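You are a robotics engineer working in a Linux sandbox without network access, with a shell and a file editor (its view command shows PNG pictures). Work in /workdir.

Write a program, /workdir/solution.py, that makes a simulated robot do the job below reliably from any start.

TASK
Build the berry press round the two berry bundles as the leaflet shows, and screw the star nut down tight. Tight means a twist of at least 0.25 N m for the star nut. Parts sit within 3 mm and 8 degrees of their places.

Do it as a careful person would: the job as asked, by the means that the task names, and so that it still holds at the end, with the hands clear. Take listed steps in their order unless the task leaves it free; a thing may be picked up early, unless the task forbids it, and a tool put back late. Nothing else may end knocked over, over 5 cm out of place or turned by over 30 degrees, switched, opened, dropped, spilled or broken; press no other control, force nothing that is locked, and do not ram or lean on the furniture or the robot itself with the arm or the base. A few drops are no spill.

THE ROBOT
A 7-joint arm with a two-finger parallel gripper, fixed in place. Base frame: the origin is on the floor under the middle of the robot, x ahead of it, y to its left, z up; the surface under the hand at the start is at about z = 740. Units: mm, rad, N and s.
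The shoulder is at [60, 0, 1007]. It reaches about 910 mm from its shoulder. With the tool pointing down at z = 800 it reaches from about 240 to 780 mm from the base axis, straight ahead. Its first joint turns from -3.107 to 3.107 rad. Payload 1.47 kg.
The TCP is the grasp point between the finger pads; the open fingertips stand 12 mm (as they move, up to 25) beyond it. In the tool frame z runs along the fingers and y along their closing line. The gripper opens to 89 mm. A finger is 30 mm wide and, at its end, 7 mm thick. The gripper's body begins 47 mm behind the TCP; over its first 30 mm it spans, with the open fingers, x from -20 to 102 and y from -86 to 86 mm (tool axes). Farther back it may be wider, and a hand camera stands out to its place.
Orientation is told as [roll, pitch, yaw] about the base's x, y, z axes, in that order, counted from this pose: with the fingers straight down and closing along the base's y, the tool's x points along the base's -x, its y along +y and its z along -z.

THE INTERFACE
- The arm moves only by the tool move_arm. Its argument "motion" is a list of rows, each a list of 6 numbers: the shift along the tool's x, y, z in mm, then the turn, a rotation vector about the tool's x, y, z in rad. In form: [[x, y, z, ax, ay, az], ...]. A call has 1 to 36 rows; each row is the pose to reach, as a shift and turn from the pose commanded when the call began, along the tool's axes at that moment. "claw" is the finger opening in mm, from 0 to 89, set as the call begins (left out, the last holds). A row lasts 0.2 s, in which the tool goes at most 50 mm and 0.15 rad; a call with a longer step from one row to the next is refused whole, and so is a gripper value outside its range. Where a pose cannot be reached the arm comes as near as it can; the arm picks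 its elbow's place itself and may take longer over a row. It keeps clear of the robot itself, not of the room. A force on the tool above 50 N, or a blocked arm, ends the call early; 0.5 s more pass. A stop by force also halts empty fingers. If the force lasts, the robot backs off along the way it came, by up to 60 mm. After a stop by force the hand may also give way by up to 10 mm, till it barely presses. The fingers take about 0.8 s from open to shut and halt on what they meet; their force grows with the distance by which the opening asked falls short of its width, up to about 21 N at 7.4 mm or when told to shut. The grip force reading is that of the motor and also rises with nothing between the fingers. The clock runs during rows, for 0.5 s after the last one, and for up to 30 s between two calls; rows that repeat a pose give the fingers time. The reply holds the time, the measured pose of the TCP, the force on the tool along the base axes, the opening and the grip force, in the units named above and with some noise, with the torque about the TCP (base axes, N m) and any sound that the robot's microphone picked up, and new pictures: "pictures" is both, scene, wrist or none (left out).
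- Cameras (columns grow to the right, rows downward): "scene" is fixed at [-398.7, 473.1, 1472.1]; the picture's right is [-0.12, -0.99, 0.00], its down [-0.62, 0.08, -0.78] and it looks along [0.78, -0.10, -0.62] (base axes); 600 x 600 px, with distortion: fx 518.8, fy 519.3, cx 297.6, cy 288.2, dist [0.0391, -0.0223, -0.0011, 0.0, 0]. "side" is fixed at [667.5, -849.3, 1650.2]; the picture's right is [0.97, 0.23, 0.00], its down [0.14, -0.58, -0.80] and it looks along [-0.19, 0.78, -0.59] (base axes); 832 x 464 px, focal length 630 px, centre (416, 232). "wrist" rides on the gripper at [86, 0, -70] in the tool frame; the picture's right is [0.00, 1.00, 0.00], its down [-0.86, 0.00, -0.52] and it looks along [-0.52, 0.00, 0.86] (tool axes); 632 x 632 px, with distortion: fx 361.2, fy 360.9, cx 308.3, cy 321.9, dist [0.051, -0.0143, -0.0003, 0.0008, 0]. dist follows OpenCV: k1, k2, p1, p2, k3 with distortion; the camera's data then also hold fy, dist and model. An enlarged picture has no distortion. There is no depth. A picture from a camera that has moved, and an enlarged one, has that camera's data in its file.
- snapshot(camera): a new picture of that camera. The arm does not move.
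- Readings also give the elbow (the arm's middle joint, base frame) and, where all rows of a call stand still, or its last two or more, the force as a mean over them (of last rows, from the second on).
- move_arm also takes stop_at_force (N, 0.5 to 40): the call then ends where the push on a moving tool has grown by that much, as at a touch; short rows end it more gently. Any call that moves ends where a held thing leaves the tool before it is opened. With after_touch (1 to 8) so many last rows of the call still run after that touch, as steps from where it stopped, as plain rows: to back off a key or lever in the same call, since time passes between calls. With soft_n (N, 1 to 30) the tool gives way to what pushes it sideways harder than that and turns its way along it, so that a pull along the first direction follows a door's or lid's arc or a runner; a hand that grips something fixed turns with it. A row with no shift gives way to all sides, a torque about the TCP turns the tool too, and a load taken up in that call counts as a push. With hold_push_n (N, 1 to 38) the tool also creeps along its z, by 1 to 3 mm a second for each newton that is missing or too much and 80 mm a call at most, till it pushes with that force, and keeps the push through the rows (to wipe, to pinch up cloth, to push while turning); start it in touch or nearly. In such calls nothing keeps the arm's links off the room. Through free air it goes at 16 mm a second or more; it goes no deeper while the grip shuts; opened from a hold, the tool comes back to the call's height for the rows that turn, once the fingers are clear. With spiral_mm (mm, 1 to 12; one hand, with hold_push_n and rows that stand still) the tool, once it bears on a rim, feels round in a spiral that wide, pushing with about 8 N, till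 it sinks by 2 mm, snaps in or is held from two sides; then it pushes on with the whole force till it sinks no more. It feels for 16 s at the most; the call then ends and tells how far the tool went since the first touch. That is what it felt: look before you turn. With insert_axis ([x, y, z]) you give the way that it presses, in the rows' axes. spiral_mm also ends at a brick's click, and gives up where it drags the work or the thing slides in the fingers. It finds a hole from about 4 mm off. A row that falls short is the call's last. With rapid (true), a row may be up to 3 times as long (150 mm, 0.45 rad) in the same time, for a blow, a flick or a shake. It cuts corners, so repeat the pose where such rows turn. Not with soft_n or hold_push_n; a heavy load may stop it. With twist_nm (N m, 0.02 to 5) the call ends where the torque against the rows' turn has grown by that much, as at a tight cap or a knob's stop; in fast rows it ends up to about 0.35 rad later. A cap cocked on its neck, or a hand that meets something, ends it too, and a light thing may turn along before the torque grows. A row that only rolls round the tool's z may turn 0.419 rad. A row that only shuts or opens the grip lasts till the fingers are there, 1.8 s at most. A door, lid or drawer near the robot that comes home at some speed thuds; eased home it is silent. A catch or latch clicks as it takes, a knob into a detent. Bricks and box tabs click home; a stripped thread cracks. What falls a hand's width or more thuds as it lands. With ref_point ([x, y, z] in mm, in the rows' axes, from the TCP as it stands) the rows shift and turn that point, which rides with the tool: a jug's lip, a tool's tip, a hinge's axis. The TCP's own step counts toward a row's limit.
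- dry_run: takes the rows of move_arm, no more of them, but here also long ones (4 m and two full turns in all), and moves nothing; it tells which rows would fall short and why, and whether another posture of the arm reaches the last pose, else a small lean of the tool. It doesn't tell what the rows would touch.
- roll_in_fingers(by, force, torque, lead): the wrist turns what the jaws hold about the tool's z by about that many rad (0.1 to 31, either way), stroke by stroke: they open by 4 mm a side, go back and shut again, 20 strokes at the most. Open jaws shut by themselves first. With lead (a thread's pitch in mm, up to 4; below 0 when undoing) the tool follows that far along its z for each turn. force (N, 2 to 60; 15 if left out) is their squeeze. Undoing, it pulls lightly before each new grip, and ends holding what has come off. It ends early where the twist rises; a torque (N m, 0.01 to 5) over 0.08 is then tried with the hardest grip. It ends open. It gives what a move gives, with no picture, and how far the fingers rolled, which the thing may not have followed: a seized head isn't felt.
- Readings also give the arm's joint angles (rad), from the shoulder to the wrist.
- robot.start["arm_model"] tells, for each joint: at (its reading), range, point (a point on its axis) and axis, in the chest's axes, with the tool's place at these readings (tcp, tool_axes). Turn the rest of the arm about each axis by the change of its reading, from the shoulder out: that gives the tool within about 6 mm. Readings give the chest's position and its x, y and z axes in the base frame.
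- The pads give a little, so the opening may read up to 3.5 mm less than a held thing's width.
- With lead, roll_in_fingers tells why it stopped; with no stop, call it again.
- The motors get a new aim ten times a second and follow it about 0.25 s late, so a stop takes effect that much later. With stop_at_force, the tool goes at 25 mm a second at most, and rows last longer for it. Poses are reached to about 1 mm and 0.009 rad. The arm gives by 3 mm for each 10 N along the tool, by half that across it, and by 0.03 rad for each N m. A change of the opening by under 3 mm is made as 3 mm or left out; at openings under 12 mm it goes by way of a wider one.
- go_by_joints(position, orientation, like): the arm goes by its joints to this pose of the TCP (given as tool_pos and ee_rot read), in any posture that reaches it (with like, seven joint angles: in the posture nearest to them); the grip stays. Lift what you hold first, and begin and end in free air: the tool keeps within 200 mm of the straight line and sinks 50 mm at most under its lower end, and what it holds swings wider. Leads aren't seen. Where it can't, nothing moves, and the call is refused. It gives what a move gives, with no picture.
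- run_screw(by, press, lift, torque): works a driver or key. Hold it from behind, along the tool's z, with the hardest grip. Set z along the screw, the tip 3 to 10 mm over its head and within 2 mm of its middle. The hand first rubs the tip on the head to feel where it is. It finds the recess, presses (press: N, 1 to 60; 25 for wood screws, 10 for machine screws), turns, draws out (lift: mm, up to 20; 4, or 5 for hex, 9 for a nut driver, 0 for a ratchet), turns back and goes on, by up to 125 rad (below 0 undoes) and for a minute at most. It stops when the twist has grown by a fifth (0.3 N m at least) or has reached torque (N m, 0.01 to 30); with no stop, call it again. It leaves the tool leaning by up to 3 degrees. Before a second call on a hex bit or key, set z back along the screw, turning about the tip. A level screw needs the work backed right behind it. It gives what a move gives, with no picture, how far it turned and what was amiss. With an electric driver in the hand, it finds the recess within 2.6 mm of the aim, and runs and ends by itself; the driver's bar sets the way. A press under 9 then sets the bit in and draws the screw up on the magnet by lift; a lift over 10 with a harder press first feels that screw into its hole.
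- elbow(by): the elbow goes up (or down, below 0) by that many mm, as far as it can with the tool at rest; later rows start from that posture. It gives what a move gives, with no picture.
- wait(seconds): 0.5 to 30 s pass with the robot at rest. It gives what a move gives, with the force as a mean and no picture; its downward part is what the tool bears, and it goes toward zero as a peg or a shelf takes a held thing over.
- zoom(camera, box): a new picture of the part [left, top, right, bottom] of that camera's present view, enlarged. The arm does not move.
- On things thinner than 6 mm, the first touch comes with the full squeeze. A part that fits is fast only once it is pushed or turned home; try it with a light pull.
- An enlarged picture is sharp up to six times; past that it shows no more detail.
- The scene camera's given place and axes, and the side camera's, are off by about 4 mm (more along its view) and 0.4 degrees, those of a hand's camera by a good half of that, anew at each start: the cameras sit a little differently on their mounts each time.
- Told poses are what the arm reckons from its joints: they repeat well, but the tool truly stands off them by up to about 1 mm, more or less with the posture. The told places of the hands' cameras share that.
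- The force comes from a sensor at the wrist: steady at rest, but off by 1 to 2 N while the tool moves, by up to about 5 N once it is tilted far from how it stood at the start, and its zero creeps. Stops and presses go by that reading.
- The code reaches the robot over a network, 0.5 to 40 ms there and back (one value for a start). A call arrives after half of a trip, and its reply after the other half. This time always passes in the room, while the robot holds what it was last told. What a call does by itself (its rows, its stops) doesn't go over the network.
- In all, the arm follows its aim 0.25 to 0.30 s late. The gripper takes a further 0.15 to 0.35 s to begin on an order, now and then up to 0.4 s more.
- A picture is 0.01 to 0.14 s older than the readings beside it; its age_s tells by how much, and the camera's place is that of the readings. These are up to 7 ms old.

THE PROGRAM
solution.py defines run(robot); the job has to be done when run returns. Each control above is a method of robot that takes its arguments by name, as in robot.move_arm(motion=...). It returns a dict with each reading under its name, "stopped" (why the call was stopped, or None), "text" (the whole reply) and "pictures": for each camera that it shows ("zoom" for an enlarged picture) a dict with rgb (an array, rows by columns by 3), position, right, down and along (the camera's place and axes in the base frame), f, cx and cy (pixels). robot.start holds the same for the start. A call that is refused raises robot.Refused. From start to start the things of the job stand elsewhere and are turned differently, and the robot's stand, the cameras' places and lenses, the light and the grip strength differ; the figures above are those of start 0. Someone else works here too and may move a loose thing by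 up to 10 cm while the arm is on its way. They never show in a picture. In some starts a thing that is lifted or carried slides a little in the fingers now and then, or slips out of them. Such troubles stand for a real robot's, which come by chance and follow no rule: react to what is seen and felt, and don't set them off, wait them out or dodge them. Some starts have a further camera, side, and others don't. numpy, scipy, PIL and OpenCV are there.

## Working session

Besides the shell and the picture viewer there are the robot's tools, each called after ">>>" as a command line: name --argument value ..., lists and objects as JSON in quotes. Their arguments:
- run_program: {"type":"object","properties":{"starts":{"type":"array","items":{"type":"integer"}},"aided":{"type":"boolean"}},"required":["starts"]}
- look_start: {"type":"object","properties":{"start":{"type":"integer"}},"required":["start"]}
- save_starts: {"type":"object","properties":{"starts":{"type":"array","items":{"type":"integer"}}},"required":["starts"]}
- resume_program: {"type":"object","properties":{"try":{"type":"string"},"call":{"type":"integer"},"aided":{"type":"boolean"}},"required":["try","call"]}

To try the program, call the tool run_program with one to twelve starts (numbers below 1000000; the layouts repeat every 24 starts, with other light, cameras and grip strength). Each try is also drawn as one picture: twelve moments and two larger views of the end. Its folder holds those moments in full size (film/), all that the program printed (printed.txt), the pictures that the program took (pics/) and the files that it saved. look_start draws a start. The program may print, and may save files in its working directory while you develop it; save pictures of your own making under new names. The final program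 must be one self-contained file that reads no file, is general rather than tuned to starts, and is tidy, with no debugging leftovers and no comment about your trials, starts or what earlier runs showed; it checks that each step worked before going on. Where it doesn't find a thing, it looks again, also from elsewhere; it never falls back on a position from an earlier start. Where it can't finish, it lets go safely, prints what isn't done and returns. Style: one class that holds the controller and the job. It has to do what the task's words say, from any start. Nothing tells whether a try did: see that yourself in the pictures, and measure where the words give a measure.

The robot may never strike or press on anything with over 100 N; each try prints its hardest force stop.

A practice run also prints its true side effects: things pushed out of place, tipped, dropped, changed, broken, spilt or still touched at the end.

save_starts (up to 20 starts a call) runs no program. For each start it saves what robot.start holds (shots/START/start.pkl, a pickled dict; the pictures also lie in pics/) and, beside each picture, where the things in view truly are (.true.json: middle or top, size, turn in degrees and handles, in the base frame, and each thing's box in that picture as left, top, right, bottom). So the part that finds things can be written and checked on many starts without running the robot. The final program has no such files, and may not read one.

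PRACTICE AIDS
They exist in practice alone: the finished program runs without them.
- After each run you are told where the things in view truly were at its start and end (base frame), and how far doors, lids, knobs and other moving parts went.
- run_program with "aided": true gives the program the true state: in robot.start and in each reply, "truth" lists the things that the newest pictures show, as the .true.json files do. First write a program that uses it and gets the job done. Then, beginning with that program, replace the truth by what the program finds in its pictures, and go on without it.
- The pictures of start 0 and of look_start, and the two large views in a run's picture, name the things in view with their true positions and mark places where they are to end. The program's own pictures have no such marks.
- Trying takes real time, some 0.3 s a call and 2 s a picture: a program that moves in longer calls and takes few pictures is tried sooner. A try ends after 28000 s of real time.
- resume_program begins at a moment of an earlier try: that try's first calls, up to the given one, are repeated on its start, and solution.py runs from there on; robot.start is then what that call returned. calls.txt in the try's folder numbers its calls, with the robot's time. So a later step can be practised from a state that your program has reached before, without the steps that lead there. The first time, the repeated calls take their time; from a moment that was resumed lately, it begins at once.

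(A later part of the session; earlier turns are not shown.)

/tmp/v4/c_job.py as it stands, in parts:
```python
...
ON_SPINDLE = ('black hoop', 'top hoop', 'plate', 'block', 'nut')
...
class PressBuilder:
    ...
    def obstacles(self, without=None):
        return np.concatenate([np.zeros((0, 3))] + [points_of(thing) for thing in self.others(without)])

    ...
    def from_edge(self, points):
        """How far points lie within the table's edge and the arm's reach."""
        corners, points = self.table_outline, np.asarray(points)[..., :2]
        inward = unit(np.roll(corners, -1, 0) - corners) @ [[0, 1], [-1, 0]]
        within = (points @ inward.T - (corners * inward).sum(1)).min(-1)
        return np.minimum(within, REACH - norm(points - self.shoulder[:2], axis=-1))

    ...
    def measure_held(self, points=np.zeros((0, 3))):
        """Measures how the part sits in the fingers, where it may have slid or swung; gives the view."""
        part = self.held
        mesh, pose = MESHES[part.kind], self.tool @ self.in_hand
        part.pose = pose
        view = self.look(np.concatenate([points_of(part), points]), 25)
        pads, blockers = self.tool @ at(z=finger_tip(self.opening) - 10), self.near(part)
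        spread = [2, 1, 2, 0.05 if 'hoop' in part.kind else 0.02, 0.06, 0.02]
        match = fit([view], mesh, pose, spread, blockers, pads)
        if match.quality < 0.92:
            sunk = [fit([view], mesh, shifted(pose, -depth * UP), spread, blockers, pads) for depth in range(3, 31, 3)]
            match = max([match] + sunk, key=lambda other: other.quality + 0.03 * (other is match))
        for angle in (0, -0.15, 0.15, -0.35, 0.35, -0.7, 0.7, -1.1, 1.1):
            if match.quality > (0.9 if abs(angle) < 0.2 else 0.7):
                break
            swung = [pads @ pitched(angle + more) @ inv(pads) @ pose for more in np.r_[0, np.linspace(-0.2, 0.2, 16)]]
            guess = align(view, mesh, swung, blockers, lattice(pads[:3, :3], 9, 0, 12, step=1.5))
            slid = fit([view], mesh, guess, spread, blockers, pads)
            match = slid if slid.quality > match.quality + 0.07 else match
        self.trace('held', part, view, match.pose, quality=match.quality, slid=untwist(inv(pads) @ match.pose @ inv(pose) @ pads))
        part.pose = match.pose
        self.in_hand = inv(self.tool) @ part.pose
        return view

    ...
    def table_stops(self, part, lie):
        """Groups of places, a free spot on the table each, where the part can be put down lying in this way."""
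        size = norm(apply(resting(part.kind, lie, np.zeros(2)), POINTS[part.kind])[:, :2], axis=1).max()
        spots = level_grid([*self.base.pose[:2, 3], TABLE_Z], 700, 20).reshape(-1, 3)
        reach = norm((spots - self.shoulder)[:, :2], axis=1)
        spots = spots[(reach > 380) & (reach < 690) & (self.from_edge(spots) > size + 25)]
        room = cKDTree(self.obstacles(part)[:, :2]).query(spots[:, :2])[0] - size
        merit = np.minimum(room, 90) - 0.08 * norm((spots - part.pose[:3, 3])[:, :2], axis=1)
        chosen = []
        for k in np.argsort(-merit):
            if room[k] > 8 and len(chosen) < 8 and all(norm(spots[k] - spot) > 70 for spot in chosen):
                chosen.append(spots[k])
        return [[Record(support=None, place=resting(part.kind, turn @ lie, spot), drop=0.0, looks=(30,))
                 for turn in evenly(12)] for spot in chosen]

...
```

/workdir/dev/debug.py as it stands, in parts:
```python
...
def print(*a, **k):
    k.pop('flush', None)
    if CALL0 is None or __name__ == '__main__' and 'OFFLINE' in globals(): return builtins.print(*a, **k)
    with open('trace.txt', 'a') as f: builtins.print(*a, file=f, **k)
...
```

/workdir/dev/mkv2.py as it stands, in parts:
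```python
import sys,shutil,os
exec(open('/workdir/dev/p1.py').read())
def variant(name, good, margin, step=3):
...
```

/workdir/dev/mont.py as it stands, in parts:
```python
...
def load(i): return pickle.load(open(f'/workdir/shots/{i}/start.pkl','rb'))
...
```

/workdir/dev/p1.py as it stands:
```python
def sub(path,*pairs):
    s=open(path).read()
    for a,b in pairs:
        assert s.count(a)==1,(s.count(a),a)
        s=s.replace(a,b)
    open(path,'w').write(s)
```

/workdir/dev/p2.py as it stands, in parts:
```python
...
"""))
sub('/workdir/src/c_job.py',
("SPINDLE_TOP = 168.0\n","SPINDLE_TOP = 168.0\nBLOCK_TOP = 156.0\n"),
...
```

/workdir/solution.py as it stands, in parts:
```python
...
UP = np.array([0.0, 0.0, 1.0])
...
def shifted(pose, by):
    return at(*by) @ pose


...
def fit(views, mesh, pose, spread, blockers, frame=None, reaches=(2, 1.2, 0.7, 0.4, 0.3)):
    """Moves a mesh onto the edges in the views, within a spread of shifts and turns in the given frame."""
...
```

```bash
cd /workdir && sleep 30; echo 4; cat /tmp/o4.txt; echo 5; cat /tmp/o5.txt; pgrep -af k64
```

```text
4
stave end-on  | none 1(0)/36 m0.2 q0.86 0.1s | small 1(0)/72 m0.7 q0.84 0.1s | slide 13(2)/36 m3.2 q0.86 0.2s | far 16(3)/36 m3.6 q0.78 0.2s | swing 29(10)/36 m8.6 q0.74 0.2s
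stave         | none 0(0)/24 m0.1 q0.84 0.1s | small 1(0)/48 m0.2 q0.83 0.1s | slide 6(1)/24 m0.3 q0.87 0.2s | far 11(2)/24 m1.7 q0.85 0.2s | swing 13(6)/24 m6.4 q0.73 0.3s
bundle        | none 0(0)/20 m0.1 q0.89 0.1s | small 0(0)/40 m0.1 q0.89 0.1s | slide 0(0)/20 m0.2 q0.88 0.3s | far 0(0)/20 m0.1 q0.87 0.3s | swing 2(2)/20 m0.4 q0.70 0.4s
5
stave end-on  | none 0(0)/36 m0.2 q0.84 0.1s | small 1(0)/72 m0.7 q0.84 0.1s | slide 14(2)/36 m3.7 q0.83 0.2s | far 17(4)/36 m3.7 q0.78 0.2s | swing 29(10)/36 m8.4 q0.71 0.2s
stave         | none 0(0)/24 m0.1 q0.84 0.1s | small 1(0)/48 m0.2 q0.79 0.1s | slide 8(1)/24 m0.8 q0.87 0.2s | far 11(5)/24 m1.7 q0.83 0.2s | swing 12(5)/24 m4.9 q0.73 0.3s
bundle        | none 0(0)/20 m0.1 q0.89 0.0s | small 0(0)/40 m0.1 q0.89 0.1s | slide 0(0)/20 m0.2 q0.88 0.3s | far 1(1)/20 m0.1 q0.87 0.3s | swing 2(2)/20 m0.4 q0.70 0.4s
```

```bash
cd /workdir && (OMP_NUM_THREADS=1 python dev/k64.py /tmp/v4 v4b black,top,plate,block,nut > /tmp/o4.txt 2>&1 &) ; OMP_NUM_THREADS=1 timeout 570 python dev/k64.py /workdir/dev/src_045 oldb black,top,plate,block,nut > /tmp/o5.txt 2>&1; while pgrep -f k64.py >/dev/null; do sleep 2; done; echo v4; cat /tmp/o4.txt; echo old; cat /tmp/o5.txt; python - <<'E'
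import pickle
for r in pickle.load(open('/tmp/res_v4.pkl','rb')):
    if r[1] in('none','small') and r[4]>2.5: print(r)
E
```

```text
v4
black hoop    | none 0(0)/8 m0.3 q0.86 0.8s | small 2(0)/16 m1.0 q0.84 0.8s | slide 1(0)/8 m2.4 q0.86 0.8s | swing 4(0)/8 m3.7 q0.83 1.0s
top hoop      | none 0(0)/8 m0.0 q0.94 0.1s | small 0(0)/16 m0.0 q0.94 0.1s | slide 0(0)/8 m0.0 q0.94 0.9s | swing 0(0)/8 m0.0 q0.94 1.3s
plate         | none 0(0)/8 m0.1 q0.85 0.5s | small 0(0)/16 m0.2 q0.84 0.5s | slide 0(0)/8 m0.3 q0.83 0.6s | far 0(0)/8 m0.2 q0.85 0.6s | swing 0(0)/8 m0.1 q0.84 0.6s
block         | none 0(0)/8 m0.0 q0.90 0.1s | small 0(0)/16 m0.1 q0.90 0.1s | slide 0(0)/8 m0.1 q0.90 0.2s | swing 1(1)/8 m0.2 q0.79 0.2s
nut           | none 0(0)/8 m0.0 q0.93 0.1s | small 0(0)/16 m0.1 q0.93 0.1s | slide 0(0)/8 m0.2 q0.93 0.5s | swing 0(0)/8 m0.2 q0.93 0.2s
old
black hoop    | none 0(0)/8 m0.1 q0.86 0.3s | small 0(0)/16 m0.4 q0.83 0.3s | slide 1(0)/8 m1.2 q0.85 0.3s | swing 1(0)/8 m1.2 q0.84 0.4s
top hoop      | none 0(0)/8 m0.0 q0.94 0.1s | small 0(0)/16 m0.0 q0.94 0.1s | slide 0(0)/8 m0.0 q0.94 0.2s | swing 0(0)/8 m0.0 q0.94 0.5s
plate         | none 0(0)/8 m0.1 q0.85 0.2s | small 0(0)/16 m0.2 q0.84 0.1s | slide 0(0)/8 m0.3 q0.83 0.2s | far 0(0)/8 m0.4 q0.84 0.3s | swing 0(0)/8 m0.1 q0.84 0.2s
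block         | none 0(0)/8 m0.0 q0.90 0.0s | small 0(0)/16 m0.1 q0.90 0.0s | slide 0(0)/8 m0.1 q0.90 0.1s | swing 1(1)/8 m0.2 q0.82 0.1s
nut           | none 0(0)/8 m0.0 q0.93 0.0s | small 0(0)/16 m0.1 q0.93 0.0s | slide 0(0)/8 m0.1 q0.93 0.1s | swing 0(0)/8 m0.2 q0.93 0.1s
('stave end-on', 'none', '028_start160', 276, np.float64(5.060893942060456), np.float32(0.9299902), 0.19638504999999995)
('stave end-on', 'small', '028_start146', 306, np.float64(2.50669820536229), np.float32(0.88512087), 0.33536652999999994)
('stave end-on', 'small', '028_start164', 165, np.float64(2.6347696426512823), np.float32(0.9055258), 0.16302416000000086)
('stave end-on', 'small', '028_start150', 339, np.float64(2.872663211572764), np.float32(0.93704253), 0.023303069999997206)
('stave end-on', 'small', '028_start148', 337, np.float64(3.2760863016480415), np.float32(0.90289086), 0.21809300999999692)
('stave end-on', 'small', '041_start267', 362, np.float64(7.5584310632028355), np.float32(0.9132651), 0.16185925999999995)
('stave', 'small', '028_start167', 256, np.float64(2.6474453346436664), np.float32(0.875221), 0.3344505999999967)
('stave', 'small', '028_start162', 313, np.float64(9.110185017475773), np.float32(0.85471916), 0.3482537000000008)
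('stave', 'small', '028_start164', 324, np.float64(2.5798154845400063), np.float32(0.92709917), 0.01889113000000009)
```

```bash
cd /workdir && python - <<'E'
exec(open('/workdir/dev/p1.py').read())
sub('src/c_job.py',("""        match = fit([view], mesh, pose, spread, blockers, pads)
        for angle""","""        match = fit([view], mesh, pose, spread, blockers, pads)
        if match.quality < 0.88 and part.kind not in ON_SPINDLE:
            sunk = [fit([view], mesh, shifted(pose, -depth * UP), spread, blockers, pads) for depth in range(3, 31, 3)]
            match = max([match] + sunk, key=lambda other: other.quality + 0.07 * (other is match))
        for angle"""),
("""        room = cKDTree(self.obstacles(part)[:, :2]).query(spots[:, :2])[0] - size
""","""        room = np.minimum(cKDTree(self.obstacles(part)[:, :2]).query(spots[:, :2])[0], self.from_edge(spots)) - size
"""))
E
python dev/build.py final && python dev/unused.py; python dev/smoke.py; awk 'length>120' solution.py; grep -nE "trace|truth|pickle|open\(" solution.py; diff solution.py dev/final_045.py
```

```text
unused var outline_search score
unused var outline_search score
unused var outline_search score
undefined set()
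missing attrs set()
first call go_by_joints {'position': [611.1379019309885, 115.83562053766872, 1195.489192607924], 'orientation': [1.244196967675748e-08, 0.5426705699803862, -2.934692474332169], 'like': [0.20670585616342257, -0.09229964226249
ok
1205,1207d1204
<         if match.quality < 0.88 and part.kind not in ON_SPINDLE:
<             sunk = [fit([view], mesh, shifted(pose, -depth * UP), spread, blockers, pads) for depth in range(3, 31, 3)]
<             match = max([match] + sunk, key=lambda other: other.quality + 0.07 * (other is match))
1289c1286
<         room = np.minimum(cKDTree(self.obstacles(part)[:, :2]).query(spots[:, :2])[0], self.from_edge(spots)) - size
---
>         room = cKDTree(self.obstacles(part)[:, :2]).query(spots[:, :2])[0] - size
```

>>> run_program --starts '[312,313,314,315,316,317,318,319,320,321,322,323]'

```text
start 312: the program ran to its end; ended at 984 s after 488 calls; force stops 0; side effects: none; picture: runs/047_start312/film.png
truly, at the start (base frame, mm): berry bundle middle [391.0, 761.0, 776.0], turned 166.0 degrees; berry bundle middle [95.0, 619.0, 776.0], turned -177.0 degrees; oak stave middle [129.0, 537.0, 798.0], turned -61.0 degrees; oak stave middle [151.0, 499.0, 798.0], turned -61.0 degrees; oak stave middle [172.0, 460.0, 798.0], turned -61.0 degrees; oak stave middle [193.0, 421.0, 798.0], turned -61.0 degrees; oak stave middle [214.0, 383.0, 798.0], turned -61.0 degrees; oak stave middle [491.0, 196.0, 798.0], turned -49.0 degrees; oak stave middle [519.0, 162.0, 798.0], turned -49.0 degrees; oak stave middle [548.0, 129.0, 798.0], turned -49.0 degrees; oak stave middle [577.0, 96.0, 798.0], turned -49.0 degrees; oak stave middle [606.0, 63.0, 798.0], turned -49.0 degrees; black hoop middle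 [412.0, 558.0, 747.0], turned -41.0 degrees; rimmed top hoop middle [734.0, 162.0, 748.0], turned 175.0 degrees; pressing plate middle [710.0, -74.0, 760.0], turned 98.0 degrees; pressing block middle [372.0, 250.0, 751.0], turned 55.0 degrees
truly, at the end (base frame, mm): berry bundle middle [462.0, 357.0, 798.0], turned -45.0 degrees; berry bundle middle [429.0, 392.0, 798.0], turned 135.0 degrees; oak stave middle [497.0, 367.0, 812.0], turned 171.0 degrees; oak stave middle [454.0, 323.0, 812.0], turned -81.0 degrees; oak stave middle [394.0, 383.0, 812.0], turned 171.0 degrees; oak stave middle [437.0, 425.0, 812.0], turned -81.0 degrees; oak stave middle [470.0, 421.0, 812.0], turned -117.0 degrees; oak stave middle [408.0, 412.0, 812.0], turned 135.0 degrees; oak stave middle [399.0, 351.0, 812.0], turned 27.0 degrees; oak stave middle [422.0, 328.0, 812.0], turned 63.0 degrees; oak stave middle [482.0, 337.0, 812.0], turned -45.0 degrees; oak stave middle [492.0, 398.0, 812.0], turned 27.0 degrees; black hoop middle [446.0, 374.0, 787.0], turned -45.0 degrees; rimmed top hoop middle [446.0, 376.0, 857.0], turned 134.0 degrees; pressing plate middle [445.0, 375.0, 854.0], turned 151.0 degrees; pressing block middle [446.0, 375.0, 885.0], turned 135.0 degrees
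The press is built and the star nut is tight.

start 313: the program ran to its end; ended at 1083 s after 536 calls; force stops 0; side effects: none; picture: runs/047_start313/film.png
truly, at the start (base frame, mm): berry bundle middle [351.0, 388.0, 776.0], turned -70.0 degrees; berry bundle middle [133.0, 670.0, 776.0], turned -39.0 degrees; oak stave middle [161.0, 546.0, 798.0], turned -30.0 degrees; oak stave middle [199.0, 524.0, 798.0], turned -30.0 degrees; oak stave middle [237.0, 502.0, 798.0], turned -30.0 degrees; oak stave middle [276.0, 480.0, 798.0], turned -30.0 degrees; oak stave middle [314.0, 458.0, 798.0], turned -30.0 degrees; oak stave middle [565.0, 110.0, 798.0], turned -52.0 degrees; oak stave middle [592.0, 75.0, 798.0], turned -52.0 degrees; oak stave middle [619.0, 40.0, 798.0], turned -52.0 degrees; oak stave middle [646.0, 5.0, 798.0], turned -52.0 degrees; oak stave middle [672.0, -30.0, 798.0], turned -52.0 degrees; black hoop middle [344.0, 708.0, 747.0], turned -63.0 degrees; rimmed top hoop middle [704.0, 268.0, 748.0], turned 103.0 degrees; pressing plate middle [835.0, 111.0, 760.0], turned -65.0 degrees; pressing block middle [385.0, 263.0, 751.0], turned -131.0 degrees
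truly, at the end (base frame, mm): berry bundle middle [500.0, 391.0, 798.0], turned 135.0 degrees; berry bundle middle [532.0, 358.0, 798.0], turned -45.0 degrees; oak stave middle [525.0, 324.0, 812.0], turned -81.0 degrees; oak stave middle [492.0, 328.0, 812.0], turned 63.0 degrees; oak stave middle [467.0, 383.0, 812.0], turned -9.0 degrees; oak stave middle [479.0, 411.0, 812.0], turned -44.0 degrees; oak stave middle [508.0, 426.0, 812.0], turned -80.0 degrees; oak stave middle [540.0, 421.0, 812.0], turned 63.0 degrees; oak stave middle [470.0, 351.0, 812.0], turned 27.0 degrees; oak stave middle [553.0, 338.0, 812.0], turned -45.0 degrees; oak stave middle [567.0, 367.0, 812.0], turned -9.0 degrees; oak stave middle [562.0, 398.0, 812.0], turned 27.0 degrees; black hoop middle [516.0, 374.0, 787.0], turned -45.0 degrees; rimmed top hoop middle [516.0, 374.0, 857.0], turned 136.0 degrees; pressing plate middle [517.0, 375.0, 854.0], turned -30.0 degrees; pressing block middle [516.0, 375.0, 885.0], turned 135.0 degrees
The press is built and the star nut is tight.

start 314: the program ran to its end; ended at 986 s after 477 calls; force stops 0; side effects: none; picture: runs/047_start314/film.png
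truly, at the start (base frame, mm): berry bundle middle [408.0, 277.0, 776.0], turned -170.0 degrees; berry bundle middle [335.0, 370.0, 776.0], turned 57.0 degrees; oak stave middle [152.0, 540.0, 798.0], turned -54.0 degrees; oak stave middle [178.0, 504.0, 798.0], turned -54.0 degrees; oak stave middle [204.0, 469.0, 798.0], turned -54.0 degrees; oak stave middle [230.0, 433.0, 798.0], turned -54.0 degrees; oak stave middle [256.0, 398.0, 798.0], turned -54.0 degrees; oak stave middle [563.0, 122.0, 798.0], turned -71.0 degrees; oak stave middle [577.0, 80.0, 798.0], turned -71.0 degrees; oak stave middle [592.0, 38.0, 798.0], turned -71.0 degrees; oak stave middle [606.0, -3.0, 798.0], turned -71.0 degrees; oak stave middle [620.0, -45.0, 798.0], turned -71.0 degrees; black hoop middle [431.0, 477.0, 747.0], turned 35.0 degrees; rimmed top hoop middle [736.0, 214.0, 748.0], turned 43.0 degrees; pressing plate middle [868.0, 129.0, 760.0], turned 79.0 degrees; pressing block middle [464.0, 170.0, 751.0], turned 95.0 degrees
truly, at the end (base frame, mm): berry bundle middle [500.0, 321.0, 798.0], turned 135.0 degrees; berry bundle middle [533.0, 287.0, 798.0], turned -46.0 degrees; oak stave middle [567.0, 296.0, 812.0], turned 170.0 degrees; oak stave middle [465.0, 312.0, 812.0], turned 172.0 degrees; oak stave middle [479.0, 341.0, 812.0], turned -45.0 degrees; oak stave middle [508.0, 355.0, 812.0], turned -81.0 degrees; oak stave middle [539.0, 350.0, 812.0], turned -117.0 degrees; oak stave middle [469.0, 281.0, 812.0], turned 27.0 degrees; oak stave middle [492.0, 258.0, 812.0], turned -118.0 degrees; oak stave middle [525.0, 253.0, 812.0], turned -80.0 degrees; oak stave middle [553.0, 268.0, 812.0], turned -45.0 degrees; oak stave middle [563.0, 328.0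, 812.0], turned 27.0 degrees; black hoop middle [515.0, 305.0, 787.0], turned -45.0 degrees; rimmed top hoop middle [515.0, 304.0, 857.0], turned 135.0 degrees; pressing plate middle [517.0, 305.0, 854.0], turned 90.0 degrees; pressing block middle [516.0, 304.0, 885.0], turned 135.0 degrees
The press is built and the star nut is tight.

start 315: the program ran to its end; ended at 932 s after 460 calls; force stops 0; side effects: none; picture: runs/047_start315/film.png
truly, at the start (base frame, mm): berry bundle middle [186.0, 579.0, 776.0], turned -123.0 degrees; berry bundle middle [523.0, 421.0, 776.0], turned 62.0 degrees; oak stave middle [232.0, 364.0, 798.0], turned -43.0 degrees; oak stave middle [264.0, 334.0, 798.0], turned -43.0 degrees; oak stave middle [296.0, 304.0, 798.0], turned -43.0 degrees; oak stave middle [329.0, 274.0, 798.0], turned -43.0 degrees; oak stave middle [361.0, 244.0, 798.0], turned -43.0 degrees; oak stave middle [578.0, 102.0, 798.0], turned -45.0 degrees; oak stave middle [609.0, 71.0, 798.0], turned -45.0 degrees; oak stave middle [640.0, 39.0, 798.0], turned -45.0 degrees; oak stave middle [671.0, 8.0, 798.0], turned -45.0 degrees; oak stave middle [701.0, -23.0, 798.0], turned -45.0 degrees; black hoop middle [358.0, 503.0, 747.0], turned -25.0 degrees; rimmed top hoop middle [707.0, 200.0, 748.0], turned -118.0 degrees; pressing plate middle [849.0, 125.0, 760.0], turned 50.0 degrees; pressing block middle [165.0, 485.0, 751.0], turned -150.0 degrees
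truly, at the end (base frame, mm): berry bundle middle [499.0, 321.0, 798.0], turned 134.0 degrees; berry bundle middle [533.0, 287.0, 798.0], turned -45.0 degrees; oak stave middle [469.0, 281.0, 812.0], turned -153.0 degrees; oak stave middle [465.0, 312.0, 812.0], turned -9.0 degrees; oak stave middle [508.0, 355.0, 812.0], turned -81.0 degrees; oak stave middle [540.0, 350.0, 812.0], turned -117.0 degrees; oak stave middle [480.0, 340.0, 812.0], turned -45.0 degrees; oak stave middle [493.0, 258.0, 812.0], turned 63.0 degrees; oak stave middle [525.0, 253.0, 812.0], turned 99.0 degrees; oak stave middle [553.0, 267.0, 812.0], turned -46.0 degrees; oak stave middle [568.0, 295.0, 812.0], turned -9.0 degrees; oak stave middle [562.0, 327.0, 812.0], turned 26.0 degrees; black hoop middle [517.0, 304.0, 787.0], turned -45.0 degrees; rimmed top hoop middle [516.0, 304.0, 857.0], turned -45.0 degrees; pressing plate middle [516.0, 305.0, 854.0], turned 72.0 degrees; pressing block middle [516.0, 304.0, 885.0], turned 134.0 degrees
The press is built and the star nut is tight.

start 316: the program ran to its end; ended at 1058 s after 539 calls; force stops 0; side effects: none; picture: runs/047_start316/film.png
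truly, at the start (base frame, mm): berry bundle middle [122.0, 731.0, 776.0], turned 65.0 degrees; berry bundle middle [95.0, 450.0, 776.0], turned -148.0 degrees; oak stave middle [160.0, 483.0, 798.0], turned -37.0 degrees; oak stave middle [195.0, 457.0, 798.0], turned -37.0 degrees; oak stave middle [231.0, 431.0, 798.0], turned -37.0 degrees; oak stave middle [266.0, 405.0, 798.0], turned -37.0 degrees; oak stave middle [302.0, 379.0, 798.0], turned -37.0 degrees; oak stave middle [472.0, 132.0, 798.0], turned -40.0 degrees; oak stave middle [506.0, 104.0, 798.0], turned -40.0 degrees; oak stave middle [540.0, 76.0, 798.0], turned -40.0 degrees; oak stave middle [574.0, 48.0, 798.0], turned -40.0 degrees; oak stave middle [608.0, 20.0, 798.0], turned -40.0 degrees; black hoop middle [283.0, 614.0, 747.0], turned 72.0 degrees; rimmed top hoop middle [635.0, 235.0, 748.0], turned 62.0 degrees; pressing plate middle [776.0, 69.0, 760.0], turned 167.0 degrees; pressing block middle [183.0, 342.0, 751.0], turned -169.0 degrees
truly, at the end (base frame, mm): berry bundle middle [462.0, 358.0, 798.0], turned -45.0 degrees; berry bundle middle [429.0, 392.0, 798.0], turned 135.0 degrees; oak stave middle [483.0, 337.0, 812.0], turned 135.0 degrees; oak stave middle [422.0, 328.0, 812.0], turned -118.0 degrees; oak stave middle [400.0, 351.0, 812.0], turned -153.0 degrees; oak stave middle [409.0, 411.0, 812.0], turned -44.0 degrees; oak stave middle [437.0, 426.0, 812.0], turned -80.0 degrees; oak stave middle [469.0, 421.0, 812.0], turned 63.0 degrees; oak stave middle [394.0, 383.0, 812.0], turned -9.0 degrees; oak stave middle [454.0, 323.0, 812.0], turned 100.0 degrees; oak stave middle [497.0, 366.0, 812.0], turned -9.0 degrees; oak stave middle [492.0, 398.0,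 812.0], turned 27.0 degrees; black hoop middle [446.0, 374.0, 787.0], turned 135.0 degrees; rimmed top hoop middle [446.0, 375.0, 857.0], turned 135.0 degrees; pressing plate middle [445.0, 375.0, 854.0], turned -174.0 degrees; pressing block middle [445.0, 374.0, 885.0], turned -44.0 degrees
The press is built and the star nut is tight.

start 317: the program ran to its end; ended at 1057 s after 498 calls; force stops 0; side effects: none; picture: runs/047_start317/film.png
truly, at the start (base frame, mm): berry bundle middle [574.0, 412.0, 776.0], turned 115.0 degrees; berry bundle middle [204.0, 505.0, 776.0], turned 178.0 degrees; oak stave middle [309.0, 413.0, 798.0], turned -39.0 degrees; oak stave middle [343.0, 385.0, 798.0], turned -39.0 degrees; oak stave middle [377.0, 357.0, 798.0], turned -39.0 degrees; oak stave middle [412.0, 330.0, 798.0], turned -39.0 degrees; oak stave middle [446.0, 302.0, 798.0], turned -39.0 degrees; oak stave middle [742.0, 33.0, 798.0], turned -65.0 degrees; oak stave middle [761.0, -7.0, 798.0], turned -65.0 degrees; oak stave middle [780.0, -47.0, 798.0], turned -65.0 degrees; oak stave middle [798.0, -87.0, 798.0], turned -65.0 degrees; oak stave middle [817.0, -126.0, 798.0], turned -65.0 degrees; black hoop middle [385.0, 622.0, 747.0], turned -129.0 degrees; rimmed top hoop middle [885.0, 97.0, 748.0], turned 54.0 degrees; pressing plate middle [718.0, 157.0, 760.0], turned 138.0 degrees; pressing block middle [536.0, 356.0, 751.0], turned 136.0 degrees
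truly, at the end (base frame, mm): berry bundle middle [639.0, 251.0, 798.0], turned -46.0 degrees; berry bundle middle [606.0, 286.0, 798.0], turned 135.0 degrees; oak stave middle [586.0, 306.0, 812.0], turned 135.0 degrees; oak stave middle [646.0, 314.0, 812.0], turned -117.0 degrees; oak stave middle [614.0, 320.0, 812.0], turned 99.0 degrees; oak stave middle [571.0, 277.0, 812.0], turned -9.0 degrees; oak stave middle [576.0, 245.0, 812.0], turned 27.0 degrees; oak stave middle [599.0, 222.0, 812.0], turned -117.0 degrees; oak stave middle [630.0, 218.0, 812.0], turned -81.0 degrees; oak stave middle [659.0, 232.0, 812.0], turned -45.0 degrees; oak stave middle [674.0, 260.0, 812.0], turned -9.0 degrees; oak stave middle [669.0, 293.0, 812.0], turned 27.0 degrees; black hoop middle [622.0, 268.0, 787.0], turned 135.0 degrees; rimmed top hoop middle [623.0, 268.0, 857.0], turned 135.0 degrees; pressing plate middle [623.0, 269.0, 854.0], turned 148.0 degrees; pressing block middle [623.0, 269.0, 885.0], turned 135.0 degrees
The press is built and the star nut is tight.

start 318: the program ran to its end; ended at 1036 s after 505 calls; force stops 0; side effects: none; picture: runs/047_start318/film.png
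truly, at the start (base frame, mm): berry bundle middle [495.0, 646.0, 776.0], turned -18.0 degrees; berry bundle middle [256.0, 610.0, 776.0], turned -73.0 degrees; oak stave middle [207.0, 521.0, 798.0], turned -63.0 degrees; oak stave middle [227.0, 482.0, 798.0], turned -63.0 degrees; oak stave middle [248.0, 443.0, 798.0], turned -63.0 degrees; oak stave middle [268.0, 404.0, 798.0], turned -63.0 degrees; oak stave middle [288.0, 365.0, 798.0], turned -63.0 degrees; oak stave middle [610.0, 0.0, 798.0], turned -50.0 degrees; oak stave middle [638.0, -34.0, 798.0], turned -50.0 degrees; oak stave middle [666.0, -67.0, 798.0], turned -50.0 degrees; oak stave middle [694.0, -101.0, 798.0], turned -50.0 degrees; oak stave middle [722.0, -135.0, 798.0], turned -50.0 degrees; black hoop middle [476.0, 454.0, 747.0], turned -55.0 degrees; rimmed top hoop middle [688.0, 192.0, 748.0], turned -138.0 degrees; pressing plate middle [762.0, 51.0, 760.0], turned -73.0 degrees; pressing block middle [390.0, 234.0, 751.0], turned -172.0 degrees
truly, at the end (base frame, mm): berry bundle middle [568.0, 252.0, 798.0], turned -46.0 degrees; berry bundle middle [534.0, 285.0, 798.0], turned 135.0 degrees; oak stave middle [506.0, 245.0, 812.0], turned -153.0 degrees; oak stave middle [500.0, 276.0, 812.0], turned 171.0 degrees; oak stave middle [515.0, 305.0, 812.0], turned -45.0 degrees; oak stave middle [543.0, 320.0, 812.0], turned -81.0 degrees; oak stave middle [576.0, 315.0, 812.0], turned -117.0 degrees; oak stave middle [529.0, 222.0, 812.0], turned 63.0 degrees; oak stave middle [560.0, 217.0, 812.0], turned 99.0 degrees; oak stave middle [588.0, 233.0, 812.0], turned -45.0 degrees; oak stave middle [603.0, 260.0, 812.0], turned -9.0 degrees; oak stave middle [598.0,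 292.0, 812.0], turned 27.0 degrees; black hoop middle [552.0, 268.0, 787.0], turned -45.0 degrees; rimmed top hoop middle [552.0, 270.0, 857.0], turned -44.0 degrees; pressing plate middle [551.0, 268.0, 854.0], turned -36.0 degrees; pressing block middle [551.0, 269.0, 885.0], turned 134.0 degrees
The press is built and the star nut is tight.

start 319: the program ran to its end; ended at 982 s after 493 calls; force stops 0; side effects: none; picture: runs/047_start319/film.png
truly, at the start (base frame, mm): berry bundle middle [183.0, 357.0, 776.0], turned -4.0 degrees; berry bundle middle [558.0, 474.0, 776.0], turned 67.0 degrees; oak stave middle [131.0, 536.0, 798.0], turned -36.0 degrees; oak stave middle [167.0, 511.0, 798.0], turned -36.0 degrees; oak stave middle [203.0, 485.0, 798.0], turned -36.0 degrees; oak stave middle [239.0, 459.0, 798.0], turned -36.0 degrees; oak stave middle [274.0, 434.0, 798.0], turned -36.0 degrees; oak stave middle [434.0, 135.0, 798.0], turned -27.0 degrees; oak stave middle [473.0, 115.0, 798.0], turned -27.0 degrees; oak stave middle [512.0, 95.0, 798.0], turned -27.0 degrees; oak stave middle [551.0, 75.0, 798.0], turned -27.0 degrees; oak stave middle [590.0, 55.0, 798.0], turned -27.0 degrees; black hoop middle [426.0, 564.0, 747.0], turned 143.0 degrees; rimmed top hoop middle [639.0, 251.0, 748.0], turned -7.0 degrees; pressing plate middle [715.0, 14.0, 760.0], turned -107.0 degrees; pressing block middle [114.0, 441.0, 751.0], turned -67.0 degrees
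truly, at the end (base frame, mm): berry bundle middle [464.0, 357.0, 798.0], turned 135.0 degrees; berry bundle middle [497.0, 322.0, 798.0], turned -45.0 degrees; oak stave middle [527.0, 363.0, 812.0], turned -153.0 degrees; oak stave middle [518.0, 302.0, 812.0], turned 135.0 degrees; oak stave middle [489.0, 288.0, 812.0], turned -80.0 degrees; oak stave middle [435.0, 315.0, 812.0], turned -153.0 degrees; oak stave middle [430.0, 347.0, 812.0], turned 171.0 degrees; oak stave middle [505.0, 385.0, 812.0], turned 63.0 degrees; oak stave middle [472.0, 391.0, 812.0], turned -81.0 degrees; oak stave middle [444.0, 376.0, 812.0], turned 135.0 degrees; oak stave middle [457.0, 293.0, 812.0], turned 62.0 degrees; oak stave middle [532.0, 331.0, 812.0], turned -9.0 degrees; black hoop middle [481.0, 339.0, 787.0], turned 135.0 degrees; rimmed top hoop middle [480.0, 339.0, 857.0], turned -46.0 degrees; pressing plate middle [481.0, 340.0, 854.0], turned -61.0 degrees; pressing block middle [480.0, 339.0, 885.0], turned -45.0 degrees
The press is built and the star nut is tight.

start 320: the program ran to its end; ended at 959 s after 473 calls; force stops 0; side effects: none; picture: runs/047_start320/film.png
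truly, at the start (base frame, mm): berry bundle middle [171.0, 344.0, 776.0], turned 59.0 degrees; berry bundle middle [113.0, 598.0, 776.0], turned -39.0 degrees; oak stave middle [172.0, 463.0, 798.0], turned -48.0 degrees; oak stave middle [201.0, 430.0, 798.0], turned -48.0 degrees; oak stave middle [230.0, 397.0, 798.0], turned -48.0 degrees; oak stave middle [260.0, 365.0, 798.0], turned -48.0 degrees; oak stave middle [289.0, 332.0, 798.0], turned -48.0 degrees; oak stave middle [525.0, 60.0, 798.0], turned -45.0 degrees; oak stave middle [556.0, 29.0, 798.0], turned -45.0 degrees; oak stave middle [588.0, -2.0, 798.0], turned -45.0 degrees; oak stave middle [619.0, -33.0, 798.0], turned -45.0 degrees; oak stave middle [650.0, -65.0, 798.0], turned -45.0 degrees; black hoop middle [428.0, 426.0, 747.0], turned -167.0 degrees; rimmed top hoop middle [730.0, 196.0, 748.0], turned 45.0 degrees; pressing plate middle [862.0, 110.0, 760.0], turned -68.0 degrees; pressing block middle [346.0, 273.0, 751.0], turned -178.0 degrees
truly, at the end (base frame, mm): berry bundle middle [499.0, 321.0, 798.0], turned 135.0 degrees; berry bundle middle [532.0, 287.0, 798.0], turned -45.0 degrees; oak stave middle [493.0, 257.0, 812.0], turned -117.0 degrees; oak stave middle [465.0, 312.0, 812.0], turned 172.0 degrees; oak stave middle [479.0, 340.0, 812.0], turned -45.0 degrees; oak stave middle [508.0, 355.0, 812.0], turned -81.0 degrees; oak stave middle [540.0, 350.0, 812.0], turned -117.0 degrees; oak stave middle [470.0, 280.0, 812.0], turned 27.0 degrees; oak stave middle [525.0, 253.0, 812.0], turned 100.0 degrees; oak stave middle [553.0, 267.0, 812.0], turned -45.0 degrees; oak stave middle [568.0, 296.0, 812.0], turned -10.0 degrees; oak stave middle [563.0, 328.0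, 812.0], turned 26.0 degrees; black hoop middle [516.0, 303.0, 787.0], turned 136.0 degrees; rimmed top hoop middle [516.0, 304.0, 857.0], turned 135.0 degrees; pressing plate middle [516.0, 304.0, 854.0], turned -30.0 degrees; pressing block middle [517.0, 304.0, 885.0], turned 135.0 degrees
The press is built and the star nut is tight.

start 321: the program ran to its end; ended at 766 s after 443 calls; force stops 0; side effects: none; picture: runs/047_start321/film.png
truly, at the start (base frame, mm): berry bundle middle [284.0, 240.0, 776.0], turned -113.0 degrees; berry bundle middle [134.0, 454.0, 776.0], turned -77.0 degrees; oak stave middle [230.0, 430.0, 798.0], turned -51.0 degrees; oak stave middle [258.0, 396.0, 798.0], turned -51.0 degrees; oak stave middle [286.0, 362.0, 798.0], turned -51.0 degrees; oak stave middle [314.0, 328.0, 798.0], turned -51.0 degrees; oak stave middle [342.0, 294.0, 798.0], turned -51.0 degrees; oak stave middle [606.0, 42.0, 798.0], turned -43.0 degrees; oak stave middle [638.0, 12.0, 798.0], turned -43.0 degrees; oak stave middle [670.0, -18.0, 798.0], turned -43.0 degrees; oak stave middle [703.0, -48.0, 798.0], turned -43.0 degrees; oak stave middle [735.0, -78.0, 798.0], turned -43.0 degrees; black hoop middle [491.0, 461.0, 747.0], turned 38.0 degrees; rimmed top hoop middle [744.0, 111.0, 748.0], turned 36.0 degrees; pressing plate middle [836.0, -35.0, 760.0], turned -79.0 degrees; pressing block middle [465.0, 151.0, 751.0], turned -11.0 degrees
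truly, at the end (base frame, mm): berry bundle middle [568.0, 251.0, 798.0], turned -46.0 degrees; berry bundle middle [535.0, 286.0, 798.0], turned 135.0 degrees; oak stave middle [505.0, 245.0, 812.0], turned -153.0 degrees; oak stave middle [501.0, 276.0, 812.0], turned 171.0 degrees; oak stave middle [515.0, 305.0, 812.0], turned -45.0 degrees; oak stave middle [544.0, 320.0, 812.0], turned -81.0 degrees; oak stave middle [575.0, 314.0, 812.0], turned -117.0 degrees; oak stave middle [528.0, 222.0, 812.0], turned 64.0 degrees; oak stave middle [560.0, 217.0, 812.0], turned 99.0 degrees; oak stave middle [588.0, 231.0, 812.0], turned -45.0 degrees; oak stave middle [603.0, 260.0, 812.0], turned -9.0 degrees; oak stave middle [598.0, 292.0, 812.0], turned 27.0 degrees; black hoop middle [551.0, 268.0, 787.0], turned -45.0 degrees; rimmed top hoop middle [744.0, 111.0, 748.0], turned 36.0 degrees; pressing plate middle [836.0, -35.0, 760.0], turned -79.0 degrees; pressing block middle [465.0, 151.0, 751.0], turned -11.0 degrees
Not finished: the black hoop cannot be gripped. Still to do: black hoop, top hoop, plate, block, nut, tightening the nut.

start 322: the program ran to its end; ended at 1083 s after 507 calls; force stops 0; side effects: none; picture: runs/047_start322/film.png
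truly, at the start (base frame, mm): berry bundle middle [235.0, 316.0, 776.0], turned -25.0 degrees; berry bundle middle [267.0, 625.0, 776.0], turned -160.0 degrees; oak stave middle [186.0, 499.0, 798.0], turned -49.0 degrees; oak stave middle [215.0, 465.0, 798.0], turned -49.0 degrees; oak stave middle [244.0, 432.0, 798.0], turned -49.0 degrees; oak stave middle [273.0, 399.0, 798.0], turned -49.0 degrees; oak stave middle [302.0, 366.0, 798.0], turned -49.0 degrees; oak stave middle [599.0, 44.0, 798.0], turned -45.0 degrees; oak stave middle [630.0, 13.0, 798.0], turned -45.0 degrees; oak stave middle [661.0, -18.0, 798.0], turned -45.0 degrees; oak stave middle [692.0, -49.0, 798.0], turned -45.0 degrees; oak stave middle [723.0, -80.0, 798.0], turned -45.0 degrees; black hoop middle [429.0, 541.0, 747.0], turned -68.0 degrees; rimmed top hoop middle [753.0, 104.0, 748.0], turned -92.0 degrees; pressing plate middle [885.0, -134.0, 760.0], turned -173.0 degrees; pressing block middle [347.0, 280.0, 751.0], turned -101.0 degrees
truly, at the end (base frame, mm): berry bundle middle [535.0, 285.0, 798.0], turned 135.0 degrees; berry bundle middle [570.0, 252.0, 798.0], turned -45.0 degrees; oak stave middle [506.0, 245.0, 812.0], turned -153.0 degrees; oak stave middle [500.0, 277.0, 812.0], turned 171.0 degrees; oak stave middle [514.0, 305.0, 812.0], turned -44.0 degrees; oak stave middle [544.0, 320.0, 812.0], turned -81.0 degrees; oak stave middle [575.0, 315.0, 812.0], turned -117.0 degrees; oak stave middle [528.0, 222.0, 812.0], turned 63.0 degrees; oak stave middle [560.0, 218.0, 812.0], turned 99.0 degrees; oak stave middle [588.0, 232.0, 812.0], turned -46.0 degrees; oak stave middle [603.0, 260.0, 812.0], turned -9.0 degrees; oak stave middle [598.0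, 292.0, 812.0], turned 26.0 degrees; black hoop middle [551.0, 269.0, 787.0], turned -45.0 degrees; rimmed top hoop middle [552.0, 270.0, 857.0], turned -46.0 degrees; pressing plate middle [551.0, 268.0, 854.0], turned -140.0 degrees; pressing block middle [551.0, 269.0, 885.0], turned -45.0 degrees
The press is built and the star nut is tight.

start 323: the program ran to its end; ended at 1093 s after 531 calls; force stops 0; side effects: none; picture: runs/047_start323/film.png
truly, at the start (base frame, mm): berry bundle middle [253.0, 343.0, 776.0], turned -143.0 degrees; berry bundle middle [226.0, 494.0, 776.0], turned -120.0 degrees; oak stave middle [319.0, 374.0, 798.0], turned -47.0 degrees; oak stave middle [349.0, 342.0, 798.0], turned -47.0 degrees; oak stave middle [378.0, 310.0, 798.0], turned -47.0 degrees; oak stave middle [408.0, 277.0, 798.0], turned -47.0 degrees; oak stave middle [438.0, 245.0, 798.0], turned -47.0 degrees; oak stave middle [662.0, 6.0, 798.0], turned -45.0 degrees; oak stave middle [693.0, -25.0, 798.0], turned -45.0 degrees; oak stave middle [724.0, -56.0, 798.0], turned -45.0 degrees; oak stave middle [756.0, -87.0, 798.0], turned -45.0 degrees; oak stave middle [787.0, -118.0, 798.0], turned -45.0 degrees; black hoop middle [487.0, 543.0, 747.0], turned 53.0 degrees; rimmed top hoop middle [732.0, 92.0, 748.0], turned 136.0 degrees; pressing plate middle [870.0, -17.0, 760.0], turned 160.0 degrees; pressing block middle [528.0, 4.0, 751.0], turned -52.0 degrees
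truly, at the end (base frame, mm): berry bundle middle [605.0, 215.0, 798.0], turned 135.0 degrees; berry bundle middle [639.0, 181.0, 798.0], turned -45.0 degrees; oak stave middle [575.0, 175.0, 812.0], turned -153.0 degrees; oak stave middle [571.0, 206.0, 812.0], turned -8.0 degrees; oak stave middle [614.0, 249.0, 812.0], turned 99.0 degrees; oak stave middle [646.0, 244.0, 812.0], turned -117.0 degrees; oak stave middle [586.0, 235.0, 812.0], turned -46.0 degrees; oak stave middle [599.0, 152.0, 812.0], turned -118.0 degrees; oak stave middle [631.0, 147.0, 812.0], turned -82.0 degrees; oak stave middle [659.0, 161.0, 812.0], turned -45.0 degrees; oak stave middle [673.0, 190.0, 812.0], turned -9.0 degrees; oak stave middle [668.0, 221.0, 812.0], turned 27.0 degrees; black hoop middle [622.0, 198.0, 787.0], turned -44.0 degrees; rimmed top hoop middle [622.0, 197.0, 857.0], turned 135.0 degrees; pressing plate middle [622.0, 199.0, 854.0], turned 165.0 degrees; pressing block middle [622.0, 198.0, 885.0], turned -45.0 degrees
The press is built and the star nut is tight.
```

```bash
cd /workdir && cp solution.py dev/final_047.py && rm -rf dev/src_047 && cp -r src dev/src_047 && tail -45 runs/047_start321/calls.txt | cut -c1-260; ls runs/047_start321/pics | tail -30; cat dev/span.py; cat dev/replay.py
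```

```text
399 652.0 s move_arm
400 653.0 s wait
401 653.0 s zoom
402 654.7 s move_arm
403 662.4 s move_arm
404 663.5 s move_arm
405 665.0 s move_arm
406 666.0 s wait
407 666.0 s zoom
408 671.1 s move_arm
409 673.0 s go_by_joints
410 674.0 s wait
411 674.0 s zoom
412 675.4 s go_by_joints
413 676.4 s wait
414 676.4 s zoom
415 680.0 s go_by_joints
416 681.0 s wait
417 681.0 s zoom
418 683.9 s go_by_joints
419 684.9 s wait
420 684.9 s zoom
421 702.1 s go_by_joints
422 703.1 s wait
423 703.1 s zoom
424 706.1 s go_by_joints
425 707.1 s wait
426 707.1 s zoom
427 713.2 s go_by_joints
428 714.2 s wait
429 714.2 s zoom
430 731.1 s go_by_joints
431 732.1 s wait
432 732.1 s zoom
433 734.8 s go_by_joints
434 735.8 s wait
435 735.8 s zoom
436 742.4 s go_by_joints
437 743.4 s wait
438 743.4 s zoom
439 758.3 s go_by_joints
440 759.3 s wait
441 759.3 s zoom
442 762.9 s move_arm
443 765.8 s move_arm
433_zoom.json
433_zoom.png
443_zoom.json
443_zoom.png
447_zoom.json
447_zoom.png
453_zoom.json
453_zoom.png
457_zoom.json
457_zoom.png
460_zoom.json
460_zoom.png
464_zoom.json
464_zoom.png
467_zoom.json
467_zoom.png
470_zoom.json
470_zoom.png
473_zoom.json
473_zoom.png
476_zoom.json
476_zoom.png
480_zoom.json
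480_zoom.png
483_zoom.json
483_zoom.png
486_zoom.json
486_zoom.png
489_zoom.json
489_zoom.png
import glob,os,sys,json
from PIL import Image, ImageDraw
folder='/workdir/runs/'+sys.argv[1]; a,b=int(sys.argv[2]),int(sys.argv[3])
calls=[l.split() for l in open(folder+'/calls.txt')]
z=[int(c[0]) for c in calls if c[3]=='zoom']
fs=sorted(glob.glob(folder+'/pics/*_zoom.png'),key=lambda f:int(os.path.basename(f).split('_')[0]))
sel=[(c,f) for c,f in zip(z,fs) if a<=c<=b]; n=len(sel)
S=300;m=Image.new('RGB',(5*S,(n+4)//5*S))
for k,(c,f) in enumerate(sel):
    d=json.load(open(f[:-3]+'json'))
    i=Image.open(f).convert('RGB');i.thumbnail((S,S));ImageDraw.Draw(i).text((4,4),f"{c} {[int(v) for v in d['position']]}",fill=(0,255,255));m.paste(i,(k%5*S,k//5*S))
m.save(sys.argv[4] if len(sys.argv)>4 else '/tmp/f2.png')
print(' '.join(f"{c[0]}:{c[1]}:{c[3][:6]}" for c in calls if a<=int(c[0])<=b))
exec(open('/workdir/dev/lib.py').read())
import os
def final_view(b, run, call, opening):
    folder='/workdir/runs/'+run
    z=[int(l.split()[0]) for l in open(folder+'/calls.txt') if l.split()[3]=='zoom']
    f=sorted(glob.glob(folder+'/pics/*_zoom.png'),key=lambda f:int(os.path.basename(f).split('_')[0]))[z.index(call)]
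    d=json.load(open(f[:-3]+'json')); d['rgb']=cv2.imread(f)[:,:,::-1].copy()
    v=b.view_of(d); b.tool=v.camera@inv(b.mount)@inv(b.camera_in_tool); b.opening=opening; v.n=call
    v.hand=moved(solid(*[box(*x) for x in hand_boxes(opening)[:15]]),b.tool).faces; b.look=lambda *a,**k:v
    return v
```

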